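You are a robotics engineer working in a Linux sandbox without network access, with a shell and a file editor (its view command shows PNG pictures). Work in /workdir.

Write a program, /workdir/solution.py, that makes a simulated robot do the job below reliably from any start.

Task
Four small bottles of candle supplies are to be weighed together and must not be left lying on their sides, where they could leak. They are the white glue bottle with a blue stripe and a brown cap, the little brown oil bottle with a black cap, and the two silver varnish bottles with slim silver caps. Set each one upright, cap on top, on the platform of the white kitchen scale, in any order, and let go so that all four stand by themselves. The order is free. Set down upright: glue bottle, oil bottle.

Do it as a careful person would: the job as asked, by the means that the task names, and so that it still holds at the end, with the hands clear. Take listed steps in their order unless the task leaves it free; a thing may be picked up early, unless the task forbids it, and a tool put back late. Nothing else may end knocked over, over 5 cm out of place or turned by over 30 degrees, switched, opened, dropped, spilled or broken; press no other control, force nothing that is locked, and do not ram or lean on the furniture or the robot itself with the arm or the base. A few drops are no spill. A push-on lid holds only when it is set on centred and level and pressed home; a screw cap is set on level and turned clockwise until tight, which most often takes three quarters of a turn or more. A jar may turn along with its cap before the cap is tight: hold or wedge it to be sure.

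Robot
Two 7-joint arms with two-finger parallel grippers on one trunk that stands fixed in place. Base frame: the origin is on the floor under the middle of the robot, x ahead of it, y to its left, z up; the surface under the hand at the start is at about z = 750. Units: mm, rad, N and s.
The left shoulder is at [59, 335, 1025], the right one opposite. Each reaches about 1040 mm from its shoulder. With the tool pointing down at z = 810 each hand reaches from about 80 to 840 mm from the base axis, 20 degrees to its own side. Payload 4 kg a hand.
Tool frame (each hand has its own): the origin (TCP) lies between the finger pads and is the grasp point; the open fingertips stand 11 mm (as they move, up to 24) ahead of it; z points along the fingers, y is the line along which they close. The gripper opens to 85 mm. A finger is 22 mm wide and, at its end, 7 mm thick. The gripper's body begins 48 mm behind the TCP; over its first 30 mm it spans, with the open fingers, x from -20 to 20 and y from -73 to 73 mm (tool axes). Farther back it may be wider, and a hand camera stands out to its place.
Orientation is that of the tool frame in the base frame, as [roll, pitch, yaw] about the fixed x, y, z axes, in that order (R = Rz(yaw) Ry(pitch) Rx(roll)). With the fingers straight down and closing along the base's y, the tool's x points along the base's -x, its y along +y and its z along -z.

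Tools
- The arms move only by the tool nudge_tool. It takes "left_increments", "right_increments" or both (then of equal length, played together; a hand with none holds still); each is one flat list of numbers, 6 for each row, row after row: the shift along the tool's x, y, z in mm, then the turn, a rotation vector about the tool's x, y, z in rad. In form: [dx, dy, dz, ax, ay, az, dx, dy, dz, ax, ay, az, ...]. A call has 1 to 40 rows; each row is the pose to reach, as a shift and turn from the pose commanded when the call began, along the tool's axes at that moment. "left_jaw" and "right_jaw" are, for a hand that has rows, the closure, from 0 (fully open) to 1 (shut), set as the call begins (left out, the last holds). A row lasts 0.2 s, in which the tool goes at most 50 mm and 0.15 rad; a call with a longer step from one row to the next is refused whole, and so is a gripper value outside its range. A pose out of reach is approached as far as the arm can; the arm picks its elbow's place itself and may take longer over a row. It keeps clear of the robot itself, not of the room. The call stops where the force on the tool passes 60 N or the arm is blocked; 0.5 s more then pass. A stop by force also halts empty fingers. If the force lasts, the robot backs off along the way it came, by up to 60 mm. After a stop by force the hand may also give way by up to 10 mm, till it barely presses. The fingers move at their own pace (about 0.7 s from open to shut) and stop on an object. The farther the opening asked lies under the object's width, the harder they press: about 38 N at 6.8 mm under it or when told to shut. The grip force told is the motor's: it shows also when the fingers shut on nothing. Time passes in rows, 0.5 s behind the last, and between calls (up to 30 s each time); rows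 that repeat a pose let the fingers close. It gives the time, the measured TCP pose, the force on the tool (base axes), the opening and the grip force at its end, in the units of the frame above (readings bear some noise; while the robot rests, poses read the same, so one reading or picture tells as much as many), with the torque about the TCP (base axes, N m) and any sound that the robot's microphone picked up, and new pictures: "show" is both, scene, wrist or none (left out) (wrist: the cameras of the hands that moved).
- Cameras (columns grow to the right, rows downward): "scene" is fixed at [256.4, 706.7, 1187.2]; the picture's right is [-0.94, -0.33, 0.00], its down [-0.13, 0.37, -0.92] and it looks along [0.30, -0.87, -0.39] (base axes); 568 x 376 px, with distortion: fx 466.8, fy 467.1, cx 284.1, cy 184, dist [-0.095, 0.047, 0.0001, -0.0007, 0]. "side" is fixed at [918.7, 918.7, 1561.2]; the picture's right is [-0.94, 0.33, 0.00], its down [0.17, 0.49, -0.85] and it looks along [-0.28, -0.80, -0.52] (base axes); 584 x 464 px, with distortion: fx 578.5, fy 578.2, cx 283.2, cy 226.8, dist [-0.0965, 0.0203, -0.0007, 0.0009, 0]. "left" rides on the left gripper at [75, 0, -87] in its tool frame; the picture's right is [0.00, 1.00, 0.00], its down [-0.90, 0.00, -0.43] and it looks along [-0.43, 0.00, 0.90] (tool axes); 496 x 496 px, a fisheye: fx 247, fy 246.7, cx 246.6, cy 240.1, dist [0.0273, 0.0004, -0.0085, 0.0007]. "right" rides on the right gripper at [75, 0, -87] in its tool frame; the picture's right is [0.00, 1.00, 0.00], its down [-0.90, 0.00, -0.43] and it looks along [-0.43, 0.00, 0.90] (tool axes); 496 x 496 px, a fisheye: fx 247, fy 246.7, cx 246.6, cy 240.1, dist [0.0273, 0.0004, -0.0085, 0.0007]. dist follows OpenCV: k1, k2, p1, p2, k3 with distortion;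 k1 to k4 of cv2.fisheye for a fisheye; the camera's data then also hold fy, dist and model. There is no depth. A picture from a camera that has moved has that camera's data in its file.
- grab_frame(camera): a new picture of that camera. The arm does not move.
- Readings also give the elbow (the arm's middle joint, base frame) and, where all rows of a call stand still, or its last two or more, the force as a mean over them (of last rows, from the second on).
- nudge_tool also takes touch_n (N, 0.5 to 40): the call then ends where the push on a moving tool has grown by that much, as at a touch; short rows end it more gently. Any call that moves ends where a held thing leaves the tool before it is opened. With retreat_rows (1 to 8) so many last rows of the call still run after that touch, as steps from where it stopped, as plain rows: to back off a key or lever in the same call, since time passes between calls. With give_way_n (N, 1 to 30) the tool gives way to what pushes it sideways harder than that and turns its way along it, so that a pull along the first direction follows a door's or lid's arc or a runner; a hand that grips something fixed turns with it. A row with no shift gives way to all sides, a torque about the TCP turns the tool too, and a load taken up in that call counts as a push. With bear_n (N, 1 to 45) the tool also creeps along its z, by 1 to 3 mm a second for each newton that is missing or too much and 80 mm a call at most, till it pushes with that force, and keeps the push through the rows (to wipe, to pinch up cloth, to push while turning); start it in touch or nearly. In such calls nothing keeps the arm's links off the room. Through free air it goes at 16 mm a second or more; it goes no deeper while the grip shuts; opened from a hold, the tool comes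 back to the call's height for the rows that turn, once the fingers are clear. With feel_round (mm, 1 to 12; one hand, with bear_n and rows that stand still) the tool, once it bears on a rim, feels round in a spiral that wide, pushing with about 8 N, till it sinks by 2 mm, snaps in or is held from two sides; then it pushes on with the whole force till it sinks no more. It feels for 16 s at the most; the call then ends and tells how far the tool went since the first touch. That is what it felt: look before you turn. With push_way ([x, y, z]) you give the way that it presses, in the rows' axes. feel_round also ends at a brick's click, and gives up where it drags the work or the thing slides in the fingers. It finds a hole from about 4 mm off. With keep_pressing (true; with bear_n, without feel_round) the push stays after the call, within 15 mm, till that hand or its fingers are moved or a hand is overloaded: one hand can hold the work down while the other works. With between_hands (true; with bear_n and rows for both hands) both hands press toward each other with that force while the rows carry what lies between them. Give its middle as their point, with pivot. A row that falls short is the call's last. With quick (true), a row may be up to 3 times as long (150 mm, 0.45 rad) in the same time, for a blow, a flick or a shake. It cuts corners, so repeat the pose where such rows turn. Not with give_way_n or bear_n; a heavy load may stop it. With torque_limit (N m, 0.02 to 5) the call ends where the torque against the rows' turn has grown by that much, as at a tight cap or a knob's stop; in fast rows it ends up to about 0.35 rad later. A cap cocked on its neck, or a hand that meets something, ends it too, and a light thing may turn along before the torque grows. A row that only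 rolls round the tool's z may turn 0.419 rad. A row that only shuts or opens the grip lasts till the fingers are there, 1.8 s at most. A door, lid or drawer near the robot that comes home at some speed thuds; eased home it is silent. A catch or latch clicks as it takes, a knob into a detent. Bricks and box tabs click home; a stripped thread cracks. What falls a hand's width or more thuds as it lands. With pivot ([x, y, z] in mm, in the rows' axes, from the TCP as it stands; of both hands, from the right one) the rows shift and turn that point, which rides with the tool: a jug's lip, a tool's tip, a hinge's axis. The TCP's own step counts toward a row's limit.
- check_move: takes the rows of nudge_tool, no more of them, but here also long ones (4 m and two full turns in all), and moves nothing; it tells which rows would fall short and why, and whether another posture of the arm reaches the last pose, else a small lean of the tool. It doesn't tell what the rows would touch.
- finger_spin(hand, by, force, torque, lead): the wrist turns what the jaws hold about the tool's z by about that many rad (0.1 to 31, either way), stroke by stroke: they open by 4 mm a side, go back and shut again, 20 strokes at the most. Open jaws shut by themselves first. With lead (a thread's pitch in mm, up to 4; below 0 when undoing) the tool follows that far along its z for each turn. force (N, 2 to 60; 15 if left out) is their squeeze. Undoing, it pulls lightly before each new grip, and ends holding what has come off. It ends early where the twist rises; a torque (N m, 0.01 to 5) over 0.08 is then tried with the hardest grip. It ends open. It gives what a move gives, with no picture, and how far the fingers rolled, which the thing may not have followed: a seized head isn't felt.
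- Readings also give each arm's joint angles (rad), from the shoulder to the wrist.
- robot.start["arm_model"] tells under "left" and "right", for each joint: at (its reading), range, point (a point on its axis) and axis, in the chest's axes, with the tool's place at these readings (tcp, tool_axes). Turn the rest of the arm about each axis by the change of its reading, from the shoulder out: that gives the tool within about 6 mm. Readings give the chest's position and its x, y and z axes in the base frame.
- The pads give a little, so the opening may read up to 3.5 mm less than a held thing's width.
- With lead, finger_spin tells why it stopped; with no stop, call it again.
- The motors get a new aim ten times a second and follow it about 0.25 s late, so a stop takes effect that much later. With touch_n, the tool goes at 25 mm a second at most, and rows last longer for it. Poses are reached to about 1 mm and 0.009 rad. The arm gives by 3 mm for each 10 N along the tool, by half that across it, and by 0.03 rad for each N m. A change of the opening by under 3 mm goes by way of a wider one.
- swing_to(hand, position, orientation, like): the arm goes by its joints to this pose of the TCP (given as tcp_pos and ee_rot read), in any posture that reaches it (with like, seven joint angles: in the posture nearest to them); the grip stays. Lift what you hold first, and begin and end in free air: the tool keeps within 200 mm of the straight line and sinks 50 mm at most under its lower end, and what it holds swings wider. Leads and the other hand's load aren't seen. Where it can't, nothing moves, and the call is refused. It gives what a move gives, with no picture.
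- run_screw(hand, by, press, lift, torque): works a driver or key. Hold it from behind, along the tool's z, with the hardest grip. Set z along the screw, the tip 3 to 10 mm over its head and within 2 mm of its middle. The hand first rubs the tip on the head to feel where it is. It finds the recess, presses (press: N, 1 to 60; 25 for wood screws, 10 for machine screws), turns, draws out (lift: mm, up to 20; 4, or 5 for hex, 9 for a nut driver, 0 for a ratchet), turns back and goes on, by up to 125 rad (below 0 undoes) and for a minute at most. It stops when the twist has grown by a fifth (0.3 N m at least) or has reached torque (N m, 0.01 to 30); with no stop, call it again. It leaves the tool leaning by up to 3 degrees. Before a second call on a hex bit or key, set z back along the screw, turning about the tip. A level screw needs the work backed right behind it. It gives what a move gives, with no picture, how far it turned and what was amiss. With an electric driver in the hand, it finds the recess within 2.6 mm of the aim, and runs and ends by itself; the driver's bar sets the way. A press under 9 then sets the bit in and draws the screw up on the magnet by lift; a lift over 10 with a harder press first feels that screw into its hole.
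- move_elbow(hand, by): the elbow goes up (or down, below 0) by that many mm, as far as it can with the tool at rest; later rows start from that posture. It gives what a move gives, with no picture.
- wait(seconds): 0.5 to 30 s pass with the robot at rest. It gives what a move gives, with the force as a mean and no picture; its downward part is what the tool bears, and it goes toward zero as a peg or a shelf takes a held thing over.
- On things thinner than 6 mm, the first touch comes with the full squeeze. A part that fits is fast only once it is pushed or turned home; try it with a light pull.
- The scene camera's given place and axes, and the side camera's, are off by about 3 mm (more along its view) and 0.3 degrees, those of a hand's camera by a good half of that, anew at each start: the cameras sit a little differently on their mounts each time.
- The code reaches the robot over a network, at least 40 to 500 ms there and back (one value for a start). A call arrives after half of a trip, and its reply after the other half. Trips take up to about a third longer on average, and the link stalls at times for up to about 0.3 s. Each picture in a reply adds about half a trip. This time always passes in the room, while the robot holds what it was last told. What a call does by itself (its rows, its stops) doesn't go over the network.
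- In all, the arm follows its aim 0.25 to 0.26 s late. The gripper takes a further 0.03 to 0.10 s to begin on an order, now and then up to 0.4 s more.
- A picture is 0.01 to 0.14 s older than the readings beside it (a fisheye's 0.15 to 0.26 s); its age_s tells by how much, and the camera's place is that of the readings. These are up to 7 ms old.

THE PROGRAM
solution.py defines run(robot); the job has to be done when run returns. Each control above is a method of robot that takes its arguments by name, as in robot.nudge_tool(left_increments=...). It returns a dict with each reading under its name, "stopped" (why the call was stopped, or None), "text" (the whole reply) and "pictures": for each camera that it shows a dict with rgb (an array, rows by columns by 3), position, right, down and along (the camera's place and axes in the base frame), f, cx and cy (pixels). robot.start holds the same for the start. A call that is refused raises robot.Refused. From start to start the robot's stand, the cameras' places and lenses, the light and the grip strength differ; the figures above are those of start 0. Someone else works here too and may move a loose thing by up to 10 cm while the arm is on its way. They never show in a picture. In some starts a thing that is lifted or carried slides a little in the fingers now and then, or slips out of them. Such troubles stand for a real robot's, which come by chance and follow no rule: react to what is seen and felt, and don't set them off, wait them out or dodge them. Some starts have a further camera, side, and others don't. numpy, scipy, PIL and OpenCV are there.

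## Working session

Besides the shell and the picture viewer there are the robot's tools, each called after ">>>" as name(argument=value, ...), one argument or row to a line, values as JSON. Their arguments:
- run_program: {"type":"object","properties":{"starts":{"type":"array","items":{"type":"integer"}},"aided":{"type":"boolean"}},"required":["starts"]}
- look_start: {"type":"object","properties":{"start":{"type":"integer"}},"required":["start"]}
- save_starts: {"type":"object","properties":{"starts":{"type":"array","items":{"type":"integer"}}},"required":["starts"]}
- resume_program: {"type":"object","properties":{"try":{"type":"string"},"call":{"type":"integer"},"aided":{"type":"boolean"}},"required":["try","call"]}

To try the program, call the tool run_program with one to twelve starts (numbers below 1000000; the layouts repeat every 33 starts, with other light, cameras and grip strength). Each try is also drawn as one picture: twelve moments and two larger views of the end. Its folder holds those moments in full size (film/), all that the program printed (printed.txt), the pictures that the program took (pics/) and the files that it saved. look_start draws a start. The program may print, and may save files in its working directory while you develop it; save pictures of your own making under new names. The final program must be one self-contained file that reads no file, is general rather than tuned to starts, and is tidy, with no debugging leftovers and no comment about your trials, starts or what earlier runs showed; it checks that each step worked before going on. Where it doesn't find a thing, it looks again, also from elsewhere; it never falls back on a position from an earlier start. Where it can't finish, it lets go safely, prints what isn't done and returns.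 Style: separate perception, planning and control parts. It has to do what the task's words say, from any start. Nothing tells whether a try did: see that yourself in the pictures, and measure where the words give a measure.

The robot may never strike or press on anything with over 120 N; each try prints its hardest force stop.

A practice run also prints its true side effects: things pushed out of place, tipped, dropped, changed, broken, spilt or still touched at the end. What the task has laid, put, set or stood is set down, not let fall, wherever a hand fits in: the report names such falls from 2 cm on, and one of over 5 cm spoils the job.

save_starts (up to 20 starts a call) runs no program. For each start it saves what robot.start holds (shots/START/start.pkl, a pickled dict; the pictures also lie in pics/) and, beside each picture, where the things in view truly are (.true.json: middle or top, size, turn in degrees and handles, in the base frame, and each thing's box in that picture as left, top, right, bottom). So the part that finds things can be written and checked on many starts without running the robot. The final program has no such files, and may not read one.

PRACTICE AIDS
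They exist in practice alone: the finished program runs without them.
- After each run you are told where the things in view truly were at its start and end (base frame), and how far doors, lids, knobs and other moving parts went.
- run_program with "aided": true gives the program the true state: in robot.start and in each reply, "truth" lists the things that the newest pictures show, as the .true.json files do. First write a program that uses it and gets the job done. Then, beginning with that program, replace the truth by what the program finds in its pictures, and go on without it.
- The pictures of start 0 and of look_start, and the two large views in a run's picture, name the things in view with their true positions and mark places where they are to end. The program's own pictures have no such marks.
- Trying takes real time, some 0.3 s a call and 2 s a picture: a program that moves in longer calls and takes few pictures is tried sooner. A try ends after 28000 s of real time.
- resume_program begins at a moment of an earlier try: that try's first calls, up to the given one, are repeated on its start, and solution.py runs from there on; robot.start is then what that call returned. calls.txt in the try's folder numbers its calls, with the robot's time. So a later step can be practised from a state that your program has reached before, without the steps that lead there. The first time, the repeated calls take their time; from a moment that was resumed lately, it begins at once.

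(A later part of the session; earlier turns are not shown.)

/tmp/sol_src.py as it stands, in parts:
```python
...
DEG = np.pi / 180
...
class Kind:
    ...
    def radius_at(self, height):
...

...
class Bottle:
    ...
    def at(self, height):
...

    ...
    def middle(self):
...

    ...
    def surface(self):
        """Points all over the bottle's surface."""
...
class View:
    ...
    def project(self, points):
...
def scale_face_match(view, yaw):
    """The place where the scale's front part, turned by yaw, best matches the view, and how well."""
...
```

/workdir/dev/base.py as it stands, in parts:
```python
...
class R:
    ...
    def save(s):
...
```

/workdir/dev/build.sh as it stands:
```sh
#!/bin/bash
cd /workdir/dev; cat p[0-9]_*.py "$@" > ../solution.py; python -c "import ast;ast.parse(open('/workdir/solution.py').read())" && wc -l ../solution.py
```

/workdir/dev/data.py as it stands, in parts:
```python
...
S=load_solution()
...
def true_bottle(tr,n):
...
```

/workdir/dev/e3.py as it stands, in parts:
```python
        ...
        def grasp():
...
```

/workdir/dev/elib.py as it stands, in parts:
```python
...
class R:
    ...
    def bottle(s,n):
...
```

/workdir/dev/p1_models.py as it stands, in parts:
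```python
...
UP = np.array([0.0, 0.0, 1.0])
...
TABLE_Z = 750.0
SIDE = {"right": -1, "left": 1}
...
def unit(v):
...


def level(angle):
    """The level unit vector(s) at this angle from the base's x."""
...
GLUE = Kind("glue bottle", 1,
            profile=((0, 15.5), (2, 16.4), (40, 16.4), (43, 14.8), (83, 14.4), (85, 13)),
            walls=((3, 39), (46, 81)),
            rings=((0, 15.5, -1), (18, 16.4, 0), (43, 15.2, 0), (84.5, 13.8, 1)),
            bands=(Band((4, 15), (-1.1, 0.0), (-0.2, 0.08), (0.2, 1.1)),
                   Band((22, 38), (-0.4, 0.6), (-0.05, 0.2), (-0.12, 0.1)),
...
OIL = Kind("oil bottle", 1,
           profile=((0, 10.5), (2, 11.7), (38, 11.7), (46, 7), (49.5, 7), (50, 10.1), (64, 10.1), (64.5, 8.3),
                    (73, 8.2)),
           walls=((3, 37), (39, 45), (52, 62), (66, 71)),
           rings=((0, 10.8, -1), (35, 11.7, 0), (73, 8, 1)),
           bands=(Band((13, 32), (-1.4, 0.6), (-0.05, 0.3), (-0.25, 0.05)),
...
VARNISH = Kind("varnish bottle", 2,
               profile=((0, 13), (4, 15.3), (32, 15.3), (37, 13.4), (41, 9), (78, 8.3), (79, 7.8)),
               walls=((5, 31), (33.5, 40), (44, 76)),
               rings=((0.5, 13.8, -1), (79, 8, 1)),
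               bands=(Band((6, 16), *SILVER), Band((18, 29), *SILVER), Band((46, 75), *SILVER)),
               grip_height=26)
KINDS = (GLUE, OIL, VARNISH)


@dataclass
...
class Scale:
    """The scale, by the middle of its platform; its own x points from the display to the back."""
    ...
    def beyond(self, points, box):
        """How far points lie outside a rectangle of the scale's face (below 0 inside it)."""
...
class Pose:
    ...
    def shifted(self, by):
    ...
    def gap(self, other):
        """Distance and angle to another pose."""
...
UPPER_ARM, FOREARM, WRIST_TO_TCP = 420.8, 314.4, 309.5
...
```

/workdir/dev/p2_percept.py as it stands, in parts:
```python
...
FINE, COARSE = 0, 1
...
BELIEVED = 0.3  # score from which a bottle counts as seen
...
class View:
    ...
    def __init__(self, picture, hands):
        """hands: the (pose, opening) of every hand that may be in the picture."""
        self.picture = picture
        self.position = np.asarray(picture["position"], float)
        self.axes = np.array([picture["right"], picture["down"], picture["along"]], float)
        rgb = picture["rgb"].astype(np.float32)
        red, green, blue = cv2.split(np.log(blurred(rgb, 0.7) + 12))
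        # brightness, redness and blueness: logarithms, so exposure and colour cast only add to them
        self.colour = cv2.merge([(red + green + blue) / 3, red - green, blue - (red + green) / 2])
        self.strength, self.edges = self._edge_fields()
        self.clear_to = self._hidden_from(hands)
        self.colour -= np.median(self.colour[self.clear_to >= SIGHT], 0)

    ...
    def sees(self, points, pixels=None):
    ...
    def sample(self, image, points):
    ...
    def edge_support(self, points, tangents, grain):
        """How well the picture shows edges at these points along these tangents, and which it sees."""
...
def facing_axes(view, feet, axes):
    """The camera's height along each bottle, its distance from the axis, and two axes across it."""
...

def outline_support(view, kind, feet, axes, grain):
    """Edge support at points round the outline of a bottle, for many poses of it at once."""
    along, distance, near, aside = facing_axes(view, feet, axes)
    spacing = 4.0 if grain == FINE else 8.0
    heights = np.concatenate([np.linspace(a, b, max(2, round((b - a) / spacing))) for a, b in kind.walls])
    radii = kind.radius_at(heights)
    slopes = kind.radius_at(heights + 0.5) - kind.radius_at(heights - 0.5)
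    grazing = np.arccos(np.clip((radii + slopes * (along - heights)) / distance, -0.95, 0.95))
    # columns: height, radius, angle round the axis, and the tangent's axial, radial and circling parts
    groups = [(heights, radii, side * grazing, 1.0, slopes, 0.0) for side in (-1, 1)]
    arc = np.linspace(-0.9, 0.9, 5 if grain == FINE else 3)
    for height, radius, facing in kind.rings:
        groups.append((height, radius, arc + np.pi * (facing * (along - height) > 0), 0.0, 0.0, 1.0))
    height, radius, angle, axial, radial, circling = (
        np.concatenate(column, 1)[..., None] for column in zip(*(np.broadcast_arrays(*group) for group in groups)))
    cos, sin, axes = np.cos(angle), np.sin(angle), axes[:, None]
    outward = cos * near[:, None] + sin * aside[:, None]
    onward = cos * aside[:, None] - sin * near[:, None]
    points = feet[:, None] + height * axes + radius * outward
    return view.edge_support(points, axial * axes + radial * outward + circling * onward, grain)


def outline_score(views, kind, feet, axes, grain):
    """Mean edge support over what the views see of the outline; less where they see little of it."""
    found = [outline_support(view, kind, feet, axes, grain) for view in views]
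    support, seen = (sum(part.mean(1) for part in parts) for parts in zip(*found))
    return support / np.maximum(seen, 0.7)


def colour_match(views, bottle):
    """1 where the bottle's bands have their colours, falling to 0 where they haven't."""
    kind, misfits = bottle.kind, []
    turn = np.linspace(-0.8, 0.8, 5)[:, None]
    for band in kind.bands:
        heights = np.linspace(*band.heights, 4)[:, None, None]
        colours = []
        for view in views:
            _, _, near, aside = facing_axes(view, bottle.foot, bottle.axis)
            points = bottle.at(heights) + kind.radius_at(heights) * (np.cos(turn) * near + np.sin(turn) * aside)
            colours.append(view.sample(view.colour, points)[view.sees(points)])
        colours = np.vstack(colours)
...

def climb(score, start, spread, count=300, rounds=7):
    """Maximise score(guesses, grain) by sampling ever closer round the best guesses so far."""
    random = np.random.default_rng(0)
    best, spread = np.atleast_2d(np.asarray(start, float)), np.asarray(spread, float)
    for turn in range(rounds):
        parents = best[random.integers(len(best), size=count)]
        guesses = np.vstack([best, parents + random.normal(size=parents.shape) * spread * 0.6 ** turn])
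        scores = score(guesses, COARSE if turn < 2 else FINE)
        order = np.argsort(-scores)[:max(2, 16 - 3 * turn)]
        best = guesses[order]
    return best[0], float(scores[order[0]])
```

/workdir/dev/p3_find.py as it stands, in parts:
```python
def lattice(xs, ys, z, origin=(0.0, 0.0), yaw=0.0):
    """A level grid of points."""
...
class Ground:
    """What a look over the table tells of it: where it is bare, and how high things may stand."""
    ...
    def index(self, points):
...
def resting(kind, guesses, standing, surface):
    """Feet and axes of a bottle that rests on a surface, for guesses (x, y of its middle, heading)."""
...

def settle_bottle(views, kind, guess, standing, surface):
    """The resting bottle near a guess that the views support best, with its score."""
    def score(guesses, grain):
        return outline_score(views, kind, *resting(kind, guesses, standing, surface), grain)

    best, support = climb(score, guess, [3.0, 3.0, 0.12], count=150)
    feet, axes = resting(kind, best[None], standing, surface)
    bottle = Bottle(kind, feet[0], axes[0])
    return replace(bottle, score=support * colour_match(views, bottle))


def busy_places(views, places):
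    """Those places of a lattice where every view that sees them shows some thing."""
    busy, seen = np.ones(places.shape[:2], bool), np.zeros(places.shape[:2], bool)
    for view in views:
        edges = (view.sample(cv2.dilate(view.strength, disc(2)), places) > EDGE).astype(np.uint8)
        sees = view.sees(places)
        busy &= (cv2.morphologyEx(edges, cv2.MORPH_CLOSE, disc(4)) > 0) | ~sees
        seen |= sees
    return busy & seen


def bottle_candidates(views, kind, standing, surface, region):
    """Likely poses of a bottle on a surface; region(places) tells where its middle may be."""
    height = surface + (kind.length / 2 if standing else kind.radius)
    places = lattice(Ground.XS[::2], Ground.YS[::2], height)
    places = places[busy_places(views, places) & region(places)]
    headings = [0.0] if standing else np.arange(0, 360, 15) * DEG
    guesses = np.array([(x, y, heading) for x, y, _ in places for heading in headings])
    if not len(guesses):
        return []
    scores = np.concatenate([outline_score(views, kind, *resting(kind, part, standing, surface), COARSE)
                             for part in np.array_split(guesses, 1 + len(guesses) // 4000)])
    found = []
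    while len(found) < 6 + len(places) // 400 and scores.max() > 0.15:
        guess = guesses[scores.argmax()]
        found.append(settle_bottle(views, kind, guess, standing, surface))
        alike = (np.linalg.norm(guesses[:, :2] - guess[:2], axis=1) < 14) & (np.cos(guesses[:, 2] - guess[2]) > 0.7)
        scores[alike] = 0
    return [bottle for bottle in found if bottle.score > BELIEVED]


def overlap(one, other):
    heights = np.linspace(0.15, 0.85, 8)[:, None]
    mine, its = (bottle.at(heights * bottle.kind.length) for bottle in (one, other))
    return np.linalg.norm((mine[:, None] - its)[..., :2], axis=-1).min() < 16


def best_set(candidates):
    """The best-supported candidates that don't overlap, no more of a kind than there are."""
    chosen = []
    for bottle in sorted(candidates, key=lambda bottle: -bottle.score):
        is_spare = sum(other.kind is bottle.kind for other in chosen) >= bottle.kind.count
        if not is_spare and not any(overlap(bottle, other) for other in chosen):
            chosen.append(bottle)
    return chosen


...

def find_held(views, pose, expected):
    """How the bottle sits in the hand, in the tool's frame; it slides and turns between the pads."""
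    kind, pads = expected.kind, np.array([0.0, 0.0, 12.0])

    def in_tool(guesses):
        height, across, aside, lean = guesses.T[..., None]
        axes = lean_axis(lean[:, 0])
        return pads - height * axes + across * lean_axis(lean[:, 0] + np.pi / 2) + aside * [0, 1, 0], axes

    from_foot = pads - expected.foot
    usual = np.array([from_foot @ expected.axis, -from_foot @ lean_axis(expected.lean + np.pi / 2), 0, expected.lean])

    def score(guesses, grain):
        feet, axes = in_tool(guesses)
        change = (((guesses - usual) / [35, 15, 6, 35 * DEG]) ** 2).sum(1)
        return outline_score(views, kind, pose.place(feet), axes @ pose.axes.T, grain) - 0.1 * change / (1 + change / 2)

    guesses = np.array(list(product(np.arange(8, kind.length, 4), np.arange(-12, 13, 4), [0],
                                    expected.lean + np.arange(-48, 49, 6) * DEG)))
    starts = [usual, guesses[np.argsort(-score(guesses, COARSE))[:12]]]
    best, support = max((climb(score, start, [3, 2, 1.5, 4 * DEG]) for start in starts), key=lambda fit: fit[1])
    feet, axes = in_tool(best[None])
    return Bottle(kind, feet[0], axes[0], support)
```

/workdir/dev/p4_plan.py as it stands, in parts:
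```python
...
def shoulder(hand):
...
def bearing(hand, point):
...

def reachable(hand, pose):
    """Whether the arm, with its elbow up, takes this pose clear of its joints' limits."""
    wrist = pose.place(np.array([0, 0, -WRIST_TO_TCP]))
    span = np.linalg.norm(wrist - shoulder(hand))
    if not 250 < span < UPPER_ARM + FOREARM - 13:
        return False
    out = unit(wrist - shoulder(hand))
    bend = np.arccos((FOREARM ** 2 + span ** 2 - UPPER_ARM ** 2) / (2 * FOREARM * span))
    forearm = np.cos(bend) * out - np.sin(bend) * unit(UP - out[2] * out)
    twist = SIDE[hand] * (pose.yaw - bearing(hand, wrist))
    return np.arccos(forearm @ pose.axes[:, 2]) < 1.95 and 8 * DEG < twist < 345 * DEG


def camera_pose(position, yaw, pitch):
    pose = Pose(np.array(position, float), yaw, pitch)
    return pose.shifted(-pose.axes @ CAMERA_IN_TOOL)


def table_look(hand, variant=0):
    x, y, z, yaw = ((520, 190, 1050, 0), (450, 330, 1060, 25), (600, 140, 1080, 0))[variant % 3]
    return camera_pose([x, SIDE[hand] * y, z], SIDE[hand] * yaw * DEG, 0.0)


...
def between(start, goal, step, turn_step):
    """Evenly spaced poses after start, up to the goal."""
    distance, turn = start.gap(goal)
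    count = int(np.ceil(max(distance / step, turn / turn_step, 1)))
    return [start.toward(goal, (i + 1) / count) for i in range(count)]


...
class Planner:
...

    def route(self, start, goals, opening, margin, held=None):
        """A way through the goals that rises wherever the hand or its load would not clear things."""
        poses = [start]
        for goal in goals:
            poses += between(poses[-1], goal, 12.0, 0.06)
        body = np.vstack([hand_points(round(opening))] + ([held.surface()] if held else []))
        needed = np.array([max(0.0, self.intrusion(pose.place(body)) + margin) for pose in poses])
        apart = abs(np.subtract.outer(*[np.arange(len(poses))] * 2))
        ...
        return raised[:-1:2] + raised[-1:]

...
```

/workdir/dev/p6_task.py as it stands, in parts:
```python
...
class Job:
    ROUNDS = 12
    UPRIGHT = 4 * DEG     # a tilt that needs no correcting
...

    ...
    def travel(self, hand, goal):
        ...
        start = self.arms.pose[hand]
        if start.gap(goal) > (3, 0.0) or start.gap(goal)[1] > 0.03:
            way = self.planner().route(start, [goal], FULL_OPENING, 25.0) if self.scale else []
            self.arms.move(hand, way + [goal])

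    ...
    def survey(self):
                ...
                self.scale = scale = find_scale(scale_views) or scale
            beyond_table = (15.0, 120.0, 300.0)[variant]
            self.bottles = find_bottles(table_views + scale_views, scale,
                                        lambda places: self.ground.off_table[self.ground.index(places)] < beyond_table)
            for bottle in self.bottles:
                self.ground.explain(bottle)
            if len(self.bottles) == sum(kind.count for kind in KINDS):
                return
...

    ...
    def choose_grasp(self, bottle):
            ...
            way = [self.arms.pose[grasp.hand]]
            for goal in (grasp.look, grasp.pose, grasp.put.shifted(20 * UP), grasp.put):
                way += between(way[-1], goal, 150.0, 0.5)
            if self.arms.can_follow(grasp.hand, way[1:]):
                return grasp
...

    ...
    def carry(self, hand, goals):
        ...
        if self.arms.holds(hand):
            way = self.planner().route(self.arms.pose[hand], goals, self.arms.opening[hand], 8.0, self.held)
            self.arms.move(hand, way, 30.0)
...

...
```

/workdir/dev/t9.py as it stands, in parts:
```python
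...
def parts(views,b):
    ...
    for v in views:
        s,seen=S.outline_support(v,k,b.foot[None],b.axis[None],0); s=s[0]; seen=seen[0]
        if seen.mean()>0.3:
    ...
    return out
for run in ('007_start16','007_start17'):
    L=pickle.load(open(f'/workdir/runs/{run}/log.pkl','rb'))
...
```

```bash
cd /workdir/dev; python - <<'E'
s=open('p2_percept.py').read()
a=s.index('def outline_support'); b=s.index('def climb')
s=s[:a]+'''def outline_support(view, kind, feet, axes, grain):
    """Edge support round a bottle's outline, for many poses at once: (support, seen) for each part.

    The parts are its two sides and then its rings.
    """
    feet, axes = feet.astype(np.float32), axes.astype(np.float32)
    along, distance, near, aside = facing_axes(view, feet, axes)
    spacing = 4.0 if grain == FINE else 8.0
    heights = np.concatenate([np.linspace(a, b, max(2, round((b - a) / spacing))) for a, b in kind.walls])
    radii = kind.radius_at(heights)
    slopes = kind.radius_at(heights + 0.5) - kind.radius_at(heights - 0.5)
    grazing = np.arccos(np.clip((radii + slopes * (along - heights)) / distance, -0.95, 0.95))
    # columns: height, radius, angle round the axis, and the tangent's axial, radial and circling parts
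    parts = [(heights, radii, side * grazing, 1.0, slopes, 0.0) for side in (-1, 1)]
    arc = np.linspace(-0.9, 0.9, 5 if grain == FINE else 3)
    for height, radius, facing in kind.rings:
        parts.append((height, radius, arc + np.pi * (facing * (along - height) > 0), 0.0, 0.0, 1.0))
    height, radius, angle, axial, radial, circling = (
        np.concatenate(column, 1, dtype=np.float32)[..., None]
        for column in zip(*(np.broadcast_arrays(*part) for part in parts)))
    cos, sin, axes = np.cos(angle), np.sin(angle), axes[:, None]
    outward = cos * near[:, None] + sin * aside[:, None]
    onward = cos * aside[:, None] - sin * near[:, None]
    points = feet[:, None] + height * axes + radius * outward
    support, seen = view.edge_support(points, axial * axes + radial * outward + circling * onward, grain)
    return support, seen, np.cumsum([0] + [part[2].shape[1] for part in parts[:-1]])


def outline_score(views, kind, feet, axes, grain):
    """Mean edge support over what the views see of the outline; less where they see little of it."""
    support, seen, _ = zip(*(outline_support(view, kind, feet, axes, grain) for view in views))
    return np.sum(support, 0).mean(1) / np.maximum(np.sum(seen, 0).mean(1), 0.7)


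def colour_match(view, bottle):
    """1 where the bottle's bands have their colours, falling to 0 where they haven't."""
    _, _, near, aside = facing_axes(view, bottle.foot, bottle.axis)
    turn = np.linspace(-0.8, 0.8, 5)[:, None]
    misfits = []
    for band in bottle.kind.bands:
        heights = np.linspace(*band.heights, 4)[:, None, None]
        points = bottle.at(heights) + bottle.kind.radius_at(heights) * (np.cos(turn) * near + np.sin(turn) * aside)
        colours = view.sample(view.colour, points)[view.sees(points)]
        if len(colours) >= 5:
            low, high = np.transpose([band.brightness, band.redness, band.blueness])
            colour = np.median(colours, 0)
            misfits.append(np.abs(colour - np.clip(colour, low, high)) @ [2.5, 8.0, 6.0])
    return float(np.exp(-np.sum(misfits))) if len(misfits) >= 2 else 0.0


def evidence(view, bottle):
    """How surely a view shows this bottle: by its whole outline, its weakest part and its colours."""
    support, seen, starts = outline_support(view, bottle.kind, bottle.foot[None], bottle.axis[None], FINE)
    parts = np.add.reduceat(support[0], starts) / np.maximum(np.add.reduceat(seen[0], starts), 1)
    weakest = min(parts[0], parts[1], parts[2:].mean())
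    return float((support.mean() / max(seen.mean(), 0.7) + weakest) / 2 * colour_match(view, bottle))


'''+s[b:]
s=s.replace('''    """Edge support round a bottle's outline, for many poses at once: (support, seen) for each part.

    The parts are its two sides and then its rings.
    """''','''    """Edge support at points round a bottle's outline, for many poses at once.

    Also tells which points are seen, and where the outline's parts begin: two sides, then the rings.
    """''')
s=s.replace('''np.asarray(picture["position"], float)''','''np.asarray(picture["position"], np.float32)''').replace('''picture["along"]], float)''','''picture["along"]], np.float32)''')
open('p2_percept.py','w').write(s)

s=open('p3_find.py').read()
a=s.index('def settle_bottle'); b=s.index('def busy_places')
s=s[:a]+'''def settle_bottle(views, kind, guess, standing, surface):
    """The resting bottle near a guess, with its score.

    Each view is fitted by itself, as the cameras differ by some mm; the nearer ones count more.
    """
    def bottle_at(place):
        feet, axes = resting(kind, np.array([place], float), standing, surface)
        return Bottle(kind, feet[0], axes[0])

    fits, weights = [[*guess, 0.0]], [1e-3]
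    for view in views:
        seen = view.sees(bottle_at(guess).surface()).mean()
        if seen > 0.6:
            place, _ = climb(lambda guesses, grain: outline_score(
                [view], kind, *resting(kind, guesses, standing, surface), grain), guess, [3.0, 3.0, 0.12], count=120)
            fits.append([*place, evidence(view, bottle_at(place))])
            weights.append((300 * seen / np.linalg.norm(bottle_at(place).middle - view.position)) ** 3)
    fits = np.array(fits)
    place = np.average(fits[:, :3], 0, weights * np.maximum(fits[:, 3], 0.01) ** 2)
    agrees = np.linalg.norm(fits[:, :2] - place[:2], axis=1) < 9
    return replace(bottle_at(place), score=float(np.average(fits[:, 3] * agrees, 0, weights)))


'''+s[b:]
a=s.index('def bottle_candidates'); b=s.index('def overlap')
s=s[:a]+'''def bottle_candidates(views, kind, standing, surface, region):
    """Likely poses of a bottle on a surface; region(places) tells where its middle may be."""
    height = surface + (kind.length / 2 if standing else kind.radius)
    places = lattice(Ground.XS[::2], Ground.YS[::2], height)
    places = places[busy_places(views, places) & region(places)]
    if not len(places):
        return []
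    headings = [0.0] if standing else np.arange(0, 360, 15) * DEG
    guesses = np.array([(x, y, heading) for x, y, _ in places for heading in headings])
    scores = np.zeros(len(guesses))
    for view in views:
        in_view = np.flatnonzero(view.sees(places).repeat(len(headings)))
        for first in range(0, len(in_view), 1000):
            part = in_view[first:first + 1000]
            score = outline_score([view], kind, *resting(kind, guesses[part], standing, surface), COARSE)
            scores[part] = np.maximum(scores[part], score)
    found = []
    while len(found) < 6 + len(places) // 250 and scores.max() > 0.2:
        guess = guesses[scores.argmax()]
        found.append(settle_bottle(views, kind, guess, standing, surface))
        alike = (np.linalg.norm(guesses[:, :2] - guess[:2], axis=1) < 14) & (np.cos(guesses[:, 2] - guess[2]) > 0.7)
        scores[alike] = 0
    return [bottle for bottle in found if bottle.score > BELIEVED]


'''+s[b:]
open('p3_find.py','w').write(s)
E
sed -i 's/s,seen=S.outline_support/s,seen,_=S.outline_support/; s/^for run in/S.BELIEVED=0.15\nfor run in/' t9.py; python t9.py | cut -c1-170
```

```text
T glue False 0.82 [ 616 -343  766] ['d373 s1.0 L0.79 R0.81 [0.48 1.2  1.08 1.13]']
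T oil  False 0.84 [550 -21 761] ['d342 s1.0 L0.73 R0.66 [1.04 0.28 0.88]', 'd361 s1.0 L0.45 R0.16 [0.53 0.71 0.36]']
F oil  False 0.28 [ 548 -178  761] ['d324 s1.0 L0.45 R0.48 [ 0.62  0.72 -0.32]', 'd453 s1.0 L0.11 R0.63 [0.29 0.83 0.07]']
F oil  True 0.23 [553 -49 786] ['d310 s1.0 L0.34 R0.52 [ 0.61 -0.1   0.41]', 'd352 s1.0 L0.25 R0.04 [ 0.09 -0.34  0.41]']
T varn False 0.62 [550 141 765] ['d424 s1.0 L0.43 R0.41 [0.73 0.25]', 'd319 s1.0 L0.78 R0.46 [0.41 0.3 ]']
T varn False 0.61 [551 141 765] ['d424 s1.0 L0.38 R0.40 [0.68 0.26]', 'd319 s1.0 L0.84 R0.53 [0.43 0.42]']
T varn False 0.5 [ 546 -179  765] ['d321 s1.0 L0.90 R0.34 [ 0.71 -0.04]', 'd452 s1.0 L0.28 R0.27 [0.41 0.6 ]']
T varn False 0.44 [ 546 -183  765] ['d321 s1.0 L0.86 R0.38 [0.06 0.45]', 'd454 s0.9 L0.30 R0.22 [0.28 0.45]']
F varn False 0.32 [553 -26 765] ['d337 s1.0 L0.65 R0.47 [0.44 0.06]', 'd359 s1.0 L0.18 R0.17 [0.2  0.32]']
F varn True 0.23 [ 709 -410  789] ['d411 s1.0 L0.15 R0.22 [0.08 0.42]', 'd325 s0.9 L0.72 R0.28 [0.05 0.  ]']
F varn True 0.22 [554 -22 789] ['d316 s1.0 L0.57 R0.55 [-0.27  0.86]', 'd336 s1.0 L0.15 R0.10 [-0.03 -0.11]']
F varn True 0.2 [712 379 789] ['d392 s1.0 L0.25 R0.16 [0.15 0.68]']
F varn True 0.19 [558 -51 789] ['d305 s1.0 L0.46 R0.34 [0.05 0.85]', 'd350 s1.0 L0.11 R0.28 [-0.04  0.01]']
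F varn True 0.16 [ 709 -423  789] ['d420 s1.0 L0.19 R0.15 [ 0.1  -0.02]', 'd335 s0.8 L0.68 R0.32 [0.07 0.  ]']
8.432368993759155
T glue False 0.84 [ 619 -286  766] ['d343 s1.0 L0.82 R0.83 [0.36 1.14 1.02 1.17]']
T oil  False 0.76 [553  27 761] ['d361 s1.0 L0.74 R0.77 [ 0.58 -0.06  0.91]', 'd343 s1.0 L0.60 R0.57 [0.69 0.83 0.1 ]']
F oil  False 0.17 [ 553 -127  761] ['d320 s1.0 L0.65 R0.30 [ 0.34  0.52 -0.55]', 'd421 s1.0 L0.43 R0.33 [0.54 0.29 0.25]']
F oil  False 0.16 [556 189 761] ['d459 s0.8 L0.40 R-0.02 [0.15 0.34 0.24]', 'd326 s1.0 L0.69 R0.34 [0.63 0.28 0.13]']
F oil  True 0.25 [562  -9 786] ['d322 s1.0 L0.59 R0.29 [0.09 0.56 0.87]', 'd334 s1.0 L0.16 R0.15 [-0.42  0.28  0.41]']
F oil  True 0.23 [559   4 786] ['d328 s1.0 L0.83 R0.59 [ 0.52 -0.03  0.12]', 'd328 s1.0 L-0.01 R0.13 [ 0.24 -0.2  -0.04]']
T varn False 0.6 [ 550 -126  765] ['d316 s1.0 L0.62 R0.41 [ 0.26 -0.22]', 'd418 s1.0 L0.70 R0.53 [0.47 0.53]']
T varn False 0.57 [552 188 765] ['d457 s0.9 L0.61 R0.46 [0.2  0.39]', 'd323 s1.0 L0.88 R0.51 [0.6  0.36]']
F varn False 0.35 [547 187 765] ['d456 s0.8 L0.18 R0.35 [0.24 0.  ]', 'd323 s1.0 L0.23 R0.28 [0.13 0.91]']
F varn False 0.3 [557  17 765] ['d353 s1.0 L0.67 R0.58 [0.61 0.12]', 'd342 s1.0 L0.48 R0.38 [0.15 0.27]']
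F varn False 0.26 [ 716 -383  765] ['d411 s1.0 L0.66 R0.17 [-0.15 -0.27]', 'd364 s0.6 L0.75 R0.17 [-0.01  0.  ]']
F varn True 0.21 [ 716 -217  789] ['d319 s1.0 L-0.01 R0.08 [-0.09  0.14]', 'd477 s0.5 L0.30 R0.25 [ 0.  -0.2]', 'd246 s1.0 L0.11 R0.15 [ 0.02 -0.17]']
F varn True 0.21 [ 707 -364  789] ['d379 s1.0 L0.27 R0.19 [0.04 0.35]', 'd333 s0.5 L0.23 R-0.00 [-0.1  0. ]']
F varn True 0.21 [ 715 -217  789] ['d318 s1.0 L-0.01 R0.07 [-0.1   0.15]', 'd477 s0.5 L0.29 R0.26 [ 0.   -0.22]', 'd246 s1.0 L0.12 R0.17 [ 0.04 -0.2 ]']
F varn True 0.2 [ 707 -364  789] ['d378 s1.0 L0.27 R0.19 [0.03 0.35]', 'd332 s0.5 L0.23 R-0.00 [-0.1  0. ]']
F varn True 0.2 [713 396 789] ['d402 s1.0 L0.19 R-0.02 [0.15 0.  ]', 'd317 s1.0 L0.31 R0.42 [-0.03  0.36]']
8.633819580078125
```

```bash
cd /workdir/dev; cat > viz.py <<'E'
from data import *
import cv2
from PIL import Image
def outline_px(v,b):
    rec={}
    old=v.edge_support
    def spy(points,tangents,grain):
        rec['p']=v.project(points)[0]; r=old(points,tangents,grain); rec['s']=r[0][0]; rec['seen']=r[1][0]; return r
    v.edge_support=spy; S.outline_support(v,b.kind,b.foot[None],b.axis[None],0); del v.edge_support
    return rec
def crop(v,b,size=300,edges=False,extra=None,span=60):
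    c=v.project(b.middle); h=span*247/np.linalg.norm(b.middle-v.position); k=size/(2*h)
    M=np.array([[k,0,size/2-k*c[0]],[0,k,size/2-k*c[1]]],np.float32)
    src=v.picture['rgb'] if not edges else np.dstack([np.clip(np.linalg.norm(v.edges[0],axis=-1)*200,0,255).astype(np.uint8)]*3)
    im=cv2.warpAffine(src,M,(size,size),flags=cv2.INTER_CUBIC)
    r=outline_px(v,b)
    for p,s,seen in zip(r['p'],r['s'],r['seen']):
        q=tuple(int(x) for x in M@[*p,1]); cv2.circle(im,q,1,(0,0,255) if not seen else (0,255,0) if s>0.3 else (255,0,0),-1)
    if extra is not None:
        for p in outline_px(v,extra)['p']: cv2.circle(im,tuple(int(x) for x in M@[*p,1]),1,(255,255,0),-1)
    return im
def sheet(ims,cols,path='/tmp/a.png'):
    ims=list(ims)+[np.zeros_like(ims[0])]*(-len(ims)%cols)
    Image.fromarray(np.vstack([np.hstack(ims[i:i+cols]) for i in range(0,len(ims),cols)])).save(path)
E
cat > t10.py <<'E'
from viz import *
ims=[]
for run in ('007_start16','007_start17'):
    L=pickle.load(open(f'/workdir/runs/{run}/log.pkl','rb'))
    vs=[view(e[2],list(e[2])[0],e[3]) for e in L[4:8]]; tr=L[7][5]
    for v,n in ((vs[0],'base coat bottle'),(vs[1],'top coat bottle')):
        t=true_bottle(tr,n); b=S.settle_bottle([v],t.kind,[*t.middle[:2],np.arctan2(t.axis[1],t.axis[0])],False,750.)
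        print(b.score,b.middle-t.middle); ims+=[crop(v,b),crop(v,b,edges=True)]
for run in (8,9,10,11,12,14,15):
    L=pickle.load(open(f'/workdir/runs/006_start{run}/log.pkl','rb'))
    for t,pics,r,tr in L:
        if t=='survey': break
    v=view(pics,'right',r)
    t=true_bottle(tr,'base coat bottle'); b=S.settle_bottle([v],t.kind,[*t.middle[:2],np.arctan2(t.axis[1],t.axis[0])],False,750.)
    print(b.score,b.middle-t.middle); ims+=[crop(v,b),crop(v,b,edges=True)]
sheet(ims[:18],6)
E
python t10.py
```

```text
0.5062689104431751 [-2.5754276  -3.97235591 -0.17485163]
0.6307667247596097 [ 1.52557274  1.08990425 -0.17485163]
0.5720143632641458 [ 2.68724531 -2.12179802 -0.17485163]
0.5785523551910247 [ 2.40400609 -2.25336642 -0.17485163]
0.5234855721183519 [-0.91880727 -3.71493979 -0.17485163]
0.5689016858351021 [ 0.11480572  1.37802484 -0.17485163]
0.5583052647436122 [ 0.87729507  0.18730344 -0.17485163]
0.5370745619083648 [ 0.09351152 -0.50012834 -0.17485163]
0.49407484690816694 [ 1.42218495 -0.80017686 -0.17485163]
0.5278086944728013 [ 2.10251911 -0.705652   -0.17485163]
0.5248351171220332 [ 2.51615906  0.37966544 -0.17485163]
```

View /tmp/a.png

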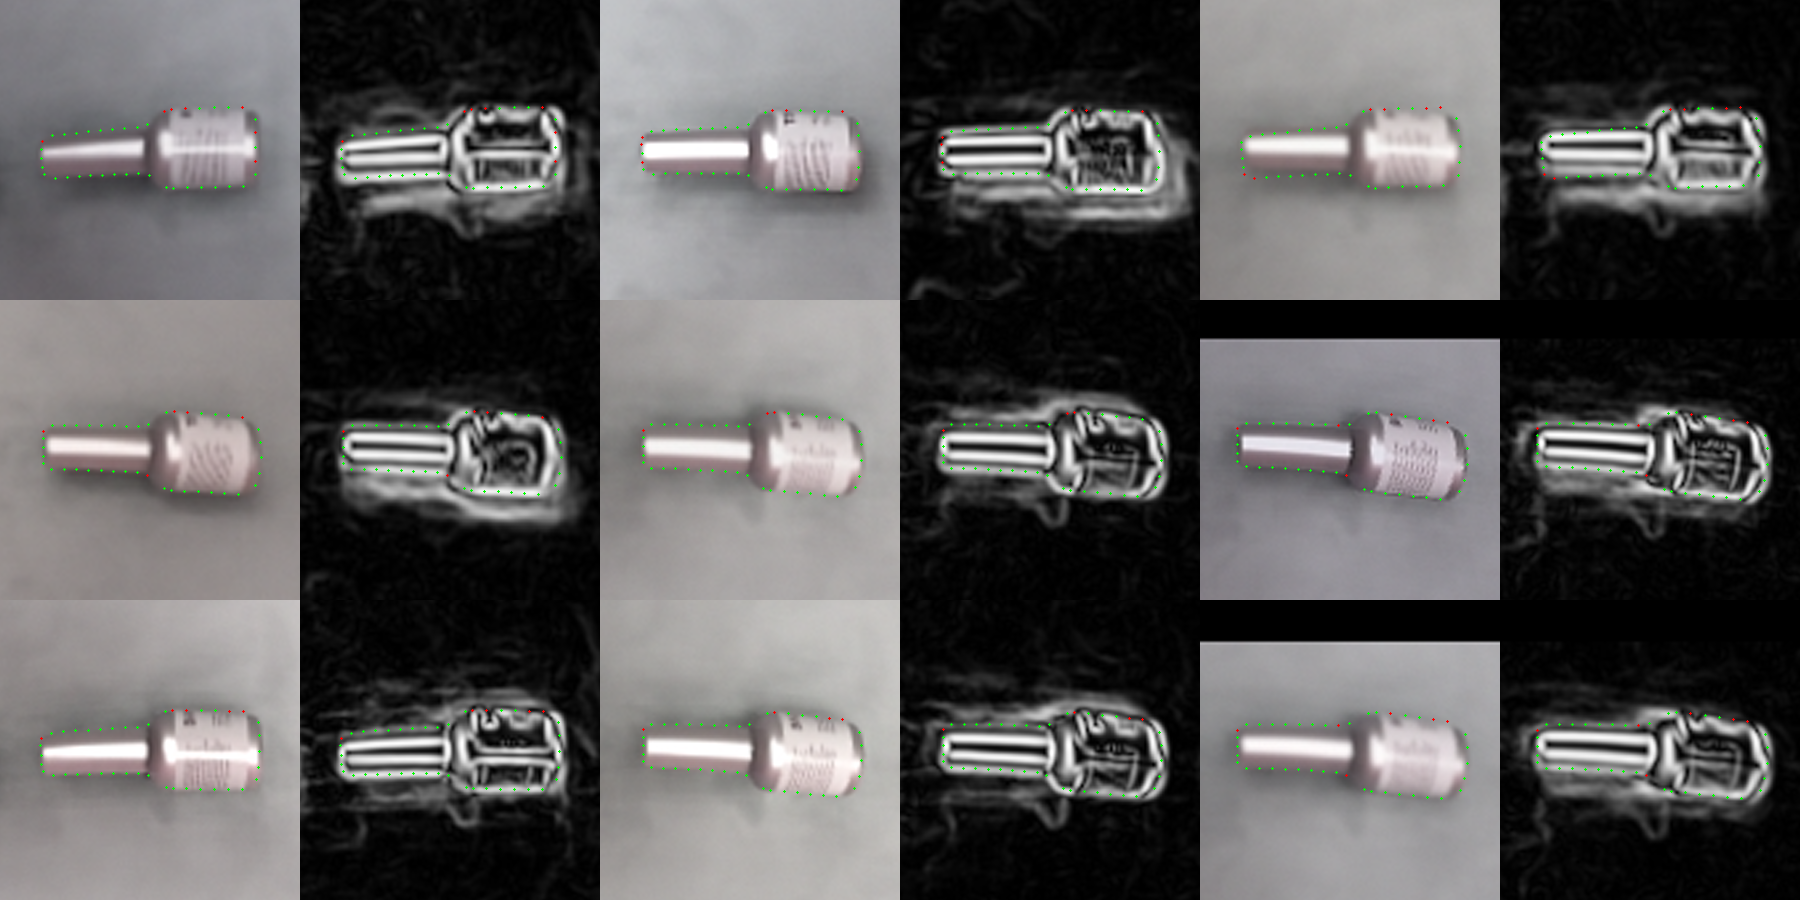

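```bash
cd /workdir/dev; python - <<'E'
s=open('p1_models.py').read()
s=s.replace('rings=((0.5, 13.8, -1), (79, 8, 1))','rings=((0.5, 13.8, -1), (41.5, 8.8, 0), (79, 8, 1))')
open('p1_models.py','w').write(s)

s=open('p4_plan.py').read()
a=s.index('def reachable'); b=s.index('def camera_pose')
s=s[:a]+'''def wrist(pose):
    return pose.at - WRIST_TO_TCP * pose.axes[:, 2]


def overreaches(hand, pose):
    """Whether the arm, with its elbow up, would be stretched or its wrist bent to the limit."""
    span = np.linalg.norm(wrist(pose) - shoulder(hand))
    if span > UPPER_ARM + FOREARM - 13:
        return True
    out = unit(wrist(pose) - shoulder(hand))
    bend = np.arccos(np.clip((FOREARM ** 2 + span ** 2 - UPPER_ARM ** 2) / (2 * FOREARM * span), -1, 1))
    forearm = np.cos(bend) * out - np.sin(bend) * unit(UP - out[2] * out)
    return np.arccos(forearm @ pose.axes[:, 2]) > 1.95


def reachable(hand, pose):
    twist = SIDE[hand] * (pose.yaw - bearing(hand, wrist(pose)))
    is_cramped = np.linalg.norm(wrist(pose) - shoulder(hand)) < 250
    return 8 * DEG < twist < 345 * DEG and not is_cramped and not overreaches(hand, pose)


def drawn_in(hand, pose):
    """The pose, drawn level toward the shoulder as far as is needed to reach it."""
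    for _ in range(50):
        if not overreaches(hand, pose):
            break
        pose = pose.shifted(-5 * level(bearing(hand, wrist(pose))))
    return pose


'''+s[b:]
s=s.replace('''    def route(self, start, goals, opening, margin, held=None):''','''    def route(self, hand, start, goals, opening, margin, held=None):''')
s=s.replace('''            poses += between(poses[-1], goal, 12.0, 0.06)
''','''            poses += [drawn_in(hand, pose) for pose in between(poses[-1], goal, 12.0, 0.06)[:-1]] + [goal]
''')
s=s.replace('((520, 190, 1050, 0), (450, 330, 1060, 25), (600, 140, 1080, 0))','((580, 170, 1060, 0), (480, 140, 1050, 0), (540, 320, 1070, 25))')
open('p4_plan.py','w').write(s)

s=open('p3_find.py').read()
a=s.index('def best_set'); b=s.index('def find_held')
s=s[:a]+'''def best_set(candidates, chosen):
    """Add to the chosen the best candidates that don't overlap, no more of a kind than there are."""
    chosen = list(chosen)
    for bottle in sorted(candidates, key=lambda bottle: -bottle.score):
        is_spare = sum(other.kind is bottle.kind for other in chosen) >= bottle.kind.count
        if not is_spare and not any(overlap(bottle, other) for other in chosen):
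            chosen.append(bottle)
    return chosen


def find_bottles(views, ground, scale):
    """The bottles on the table and the scale; if some are amiss, also those on the bench close by."""
    def on_scale(places):
        return scale.beyond(places, Scale.BODY) < 0

    def on_table(places):
        return ground.off_table[ground.index(places)] == 0

    def on_bench(places):
        is_near = (ground.off_table[ground.index(places)] < 60) | (scale.beyond(places, Scale.BODY) < 80)
        is_level = ground.off_table[ground.index(places - [80, 0, 0])] == 0
        return is_near & (is_level | (scale.beyond(places, Scale.BODY) < 80)) & ~on_table(places) & ~on_scale(places)

    def candidates(surface, region):
        return [bottle for kind, standing in product(KINDS, (False, True))
                for bottle in bottle_candidates(views, kind, standing, surface, region)]

    bottles = best_set(candidates(scale.centre[2], on_scale) + candidates(TABLE_Z, on_table), [])
    if len(bottles) < BOTTLE_COUNT:
        bottles = best_set([bottle for bottle in candidates(TABLE_Z, on_bench) if bottle.score > 1.3 * BELIEVED], bottles)
    return bottles


'''+s[b:]
open('p3_find.py','w').write(s)
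s=open('p1_models.py').read()
s=s.replace('KINDS = (GLUE, OIL, VARNISH)\n','KINDS = (GLUE, OIL, VARNISH)\nBOTTLE_COUNT = sum(kind.count for kind in KINDS)\n')
open('p1_models.py','w').write(s)

s=open('p6_task.py').read()
s=s.replace('''            beyond_table = (15.0, 120.0, 300.0)[variant]
            self.bottles = find_bottles(table_views + scale_views, scale,
                                        lambda places: self.ground.off_table[self.ground.index(places)] < beyond_table)
''','''            self.bottles = find_bottles(table_views + scale_views, self.ground, scale)
''').replace('== sum(kind.count for kind in KINDS)','== BOTTLE_COUNT')
s=s.replace('.route(start, [goal]','.route(hand, start, [goal]').replace('.route(self.arms.pose[hand], goals','.route(hand, self.arms.pose[hand], goals')
s=s.replace('''        if start.gap(goal) > (3, 0.0) or start.gap(goal)[1] > 0.03:
''','''        distance, turn = start.gap(goal)
        if distance > 4 or turn > 0.03:
''')
s=s.replace('''            for goal in (grasp.look, grasp.pose, grasp.put.shifted(20 * UP), grasp.put):
                way += between(way[-1], goal, 150.0, 0.5)
''','''            for goal in (grasp.look, grasp.pose, grasp.put):
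                way += [drawn_in(grasp.hand, pose) for pose in between(way[-1], goal, 150.0, 0.5)]
''')
s=s.replace('ROUNDS = 12','ROUNDS = 4')
open('p6_task.py','w').write(s)
E
./build.sh tail.py
```

```text
1269 ../solution.py
```

>>> run_program(
  starts=[16,17],
  aided=true,
)

```text
start 16: the program ran to its end; ended at 66 s after 50 calls; force stops 0; side effects: none; picture: runs/009_start16/film.png
truly, at the start (base frame, mm): wick glue bottle middle [604.0, -323.0, 766.0], turned -135.0 degrees; kitchen scale pan top [843.0, -25.0, 768.0], turned -90.0 degrees; rose oil bottle middle [550.0, -9.0, 762.0], turned 11.0 degrees; top coat bottle middle [550.0, 161.0, 765.0], turned -90.0 degrees; base coat bottle middle [548.0, -158.0, 765.0], turned -14.0 degrees; green wax cactus middle [550.0, -270.0, 764.0], turned -90.0 degrees; base coat bottle cap middle [548.0, -198.0, 766.0], turned -14.0 degrees; top coat bottle cap middle [550.0, 121.0, 766.0], turned -90.0 degrees; soy wax cube middle [550.0, 232.0, 759.0], turned -90.0 degrees; wick glue bottle cap middle [634.0, -353.0, 766.0], turned -135.0 degrees; soy wax cube middle [549.0, 53.0, 759.0], turned -86.0 degrees; soy wax cube middle [550.0, -90.0, 759.0], turned -90.0 degrees; seven-cup succulent mould middle [761.0, -213.0, 836.0], turned -80.0 degrees; rose oil bottle cap middle [555.0, -45.0, 761.0], turned 11.0 degrees; tool case lid middle [823.0, -225.0, 815.0], turned to -0.0 degrees (shut 0.0, open 100.0); kitchen scale tare button middle [739.0, -80.0, 769.0], slid to -0.0 (shut 0.0, open 2.0)
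truly, at the end (base frame, mm): wick glue bottle middle [604.0, -323.0, 766.0], turned -135.0 degrees; kitchen scale pan top [843.0, -25.0, 768.0], turned -90.0 degrees; rose oil bottle middle [550.0, -9.0, 762.0], turned 11.0 degrees; top coat bottle middle [550.0, 161.0, 765.0], turned -90.0 degrees; base coat bottle middle [548.0, -158.0, 765.0], turned -14.0 degrees; seven-cup succulent mould middle [761.0, -213.0, 836.0], turned -80.0 degrees; base coat bottle cap middle [548.0, -198.0, 766.0], turned -14.0 degrees; tool case lid middle [823.0, -225.0, 815.0], turned to -0.0 degrees (shut 0.0, open 100.0); kitchen scale tare button middle [739.0, -80.0, 769.0], slid to -0.0 (shut 0.0, open 2.0); top coat bottle cap middle [550.0, 121.0, 766.0], turned -90.0 degrees; round candle glass middle [760.0, 110.0, 773.0], turned -90.0 degrees; tabbed wick middle [800.0, 165.0, 785.0], turned -90.0 degrees; brown mailer box middle [752.0, 250.0, 763.0], turned -88.0 degrees; soy wax cube middle [550.0, 232.0, 759.0], turned -90.0 degrees; soy wax cube middle [550.0, -90.0, 759.0], turned -90.0 degrees; green wax cactus middle [550.0, -270.0, 764.0], turned -90.0 degrees
truly, parts that move: tool case lid turns from 0 (shut) to 100 (open) degrees: -0 at the start, -0 to -0 on the way, -0 at the end; kitchen scale tare button slides from 0 (shut) to 2 (open) mm: -0 at the start, -0 to -0 on the way, -0 at the end

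start 17: the program ran to its end; ended at 74 s after 50 calls; force stops 0; side effects: none; picture: runs/009_start17/film.png
truly, at the start (base frame, mm): wick glue bottle middle [604.0, -273.0, 766.0], turned -135.0 degrees; kitchen scale pan top [843.0, 25.0, 768.0], turned -90.0 degrees; rose oil bottle middle [550.0, 41.0, 762.0], turned 11.0 degrees; top coat bottle middle [550.0, 211.0, 765.0], turned -90.0 degrees; base coat bottle middle [548.0, -108.0, 765.0], turned -14.0 degrees; base coat bottle cap middle [548.0, -148.0, 766.0], turned -14.0 degrees; green wax cactus middle [550.0, -220.0, 764.0], turned -90.0 degrees; top coat bottle cap middle [550.0, 171.0, 766.0], turned -90.0 degrees; soy wax cube middle [550.0, 282.0, 759.0], turned -90.0 degrees; soy wax cube middle [550.0, -40.0, 759.0], turned -90.0 degrees; soy wax cube middle [549.0, 103.0, 759.0], turned -86.0 degrees; rose oil bottle cap middle [555.0, 5.0, 761.0], turned 11.0 degrees; wick glue bottle cap middle [634.0, -303.0, 766.0], turned -135.0 degrees; seven-cup succulent mould middle [761.0, -163.0, 836.0], turned -80.0 degrees
truly, at the end (base frame, mm): wick glue bottle middle [604.0, -273.0, 766.0], turned -135.0 degrees; kitchen scale pan top [843.0, 25.0, 768.0], turned -90.0 degrees; rose oil bottle middle [550.0, 41.0, 762.0], turned 11.0 degrees; top coat bottle middle [550.0, 211.0, 765.0], turned -90.0 degrees; base coat bottle middle [548.0, -108.0, 765.0], turned -14.0 degrees; seven-cup succulent mould middle [761.0, -163.0, 836.0], turned -80.0 degrees; tool case lid middle [823.0, -175.0, 815.0], turned to -0.0 degrees (shut 0.0, open 100.0); round candle glass middle [760.0, 160.0, 773.0], turned -90.0 degrees; top coat bottle cap middle [550.0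, 171.0, 766.0], turned -90.0 degrees; base coat bottle cap middle [548.0, -148.0, 766.0], turned -14.0 degrees; green wax cactus middle [550.0, -220.0, 764.0], turned -90.0 degrees; tabbed wick middle [800.0, 215.0, 785.0], turned -90.0 degrees; wick glue bottle cap middle [634.0, -303.0, 766.0], turned -135.0 degrees; soy wax cube middle [549.0, 103.0, 759.0], turned -86.0 degrees; kitchen scale tare button middle [739.0, -30.0, 769.0], slid to -0.0 (shut 0.0, open 2.0); grey-green wax slab middle [878.0, -155.0, 837.0], turned -90.0 degrees
truly, parts that move: tool case lid turns from 0 (shut) to 100 (open) degrees: -0 at the start, -0 to -0 on the way, -0 at the end; kitchen scale tare button slides from 0 (shut) to 2 (open) mm: -0 at the start, -0 to -0 on the way, -0 at the end
```

```bash
cd /workdir; for d in runs/009*; do echo $d; head -c 3500 $d/printed.txt | sed 's/ *$//' | cut -c1-220; done
```

```text
runs/009_start16
Looking again, since the scale wasn't found.
Looking again, since the scale wasn't found.
Looking again, since the scale wasn't found.
Looking again, since the scale wasn't found.
Not done: no glue bottle, no oil bottle, no varnish bottle, no varnish bottle was seen standing on the scale.
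time 66.0 calls 50 pics 24
END
runs/009_start17
Looking again, since the scale wasn't found.
Looking again, since the scale wasn't found.
Looking again, since the scale wasn't found.
Looking again, since the scale wasn't found.
Not done: no glue bottle, no oil bottle, no varnish bottle, no varnish bottle was seen standing on the scale.
time 73.5 calls 50 pics 24
END
```

```bash
cd /workdir/dev; cat > t8.py <<'E'
from viz import *
L=pickle.load(open('/workdir/runs/009_start16/log.pkl','rb'))
ims=[]
for n,tag,pics,r,fresh,tr,held in L[:6]:
    c=list(pics)[0]; v=view(pics,c,r); im=pics[c]['rgb'].copy()
    cs,_=cv2.findContours((v.clear_to>400).astype(np.uint8),cv2.RETR_LIST,cv2.CHAIN_APPROX_NONE); cv2.drawContours(im,cs,-1,(0,255,0),1)
    ims.append(im); print(S.scale_face_match(v,0.))
sheet(ims[:4],4)
E
python t8.py
```

```text
(0.5411326885223389, Scale(centre=array([ 889.90002441, -128.19999695,  768.        ]), yaw=0.0))
(0.6169381737709045, Scale(centre=array([660.79998779,  21.5       , 768.        ]), yaw=0.0))
(0.42848095297813416, Scale(centre=array([ 884.8999939, -160.1000061,  768.       ]), yaw=0.0))
(0.5976215600967407, Scale(centre=array([658.6000061 ,  19.80000305, 768.        ]), yaw=0.0))
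(0.40452635288238525, Scale(centre=array([ 740.70001221, -316.6000061 ,  768.        ]), yaw=0.0))
(0.5522893667221069, Scale(centre=array([820.09997559, 263.5       , 768.        ]), yaw=0.0))
```

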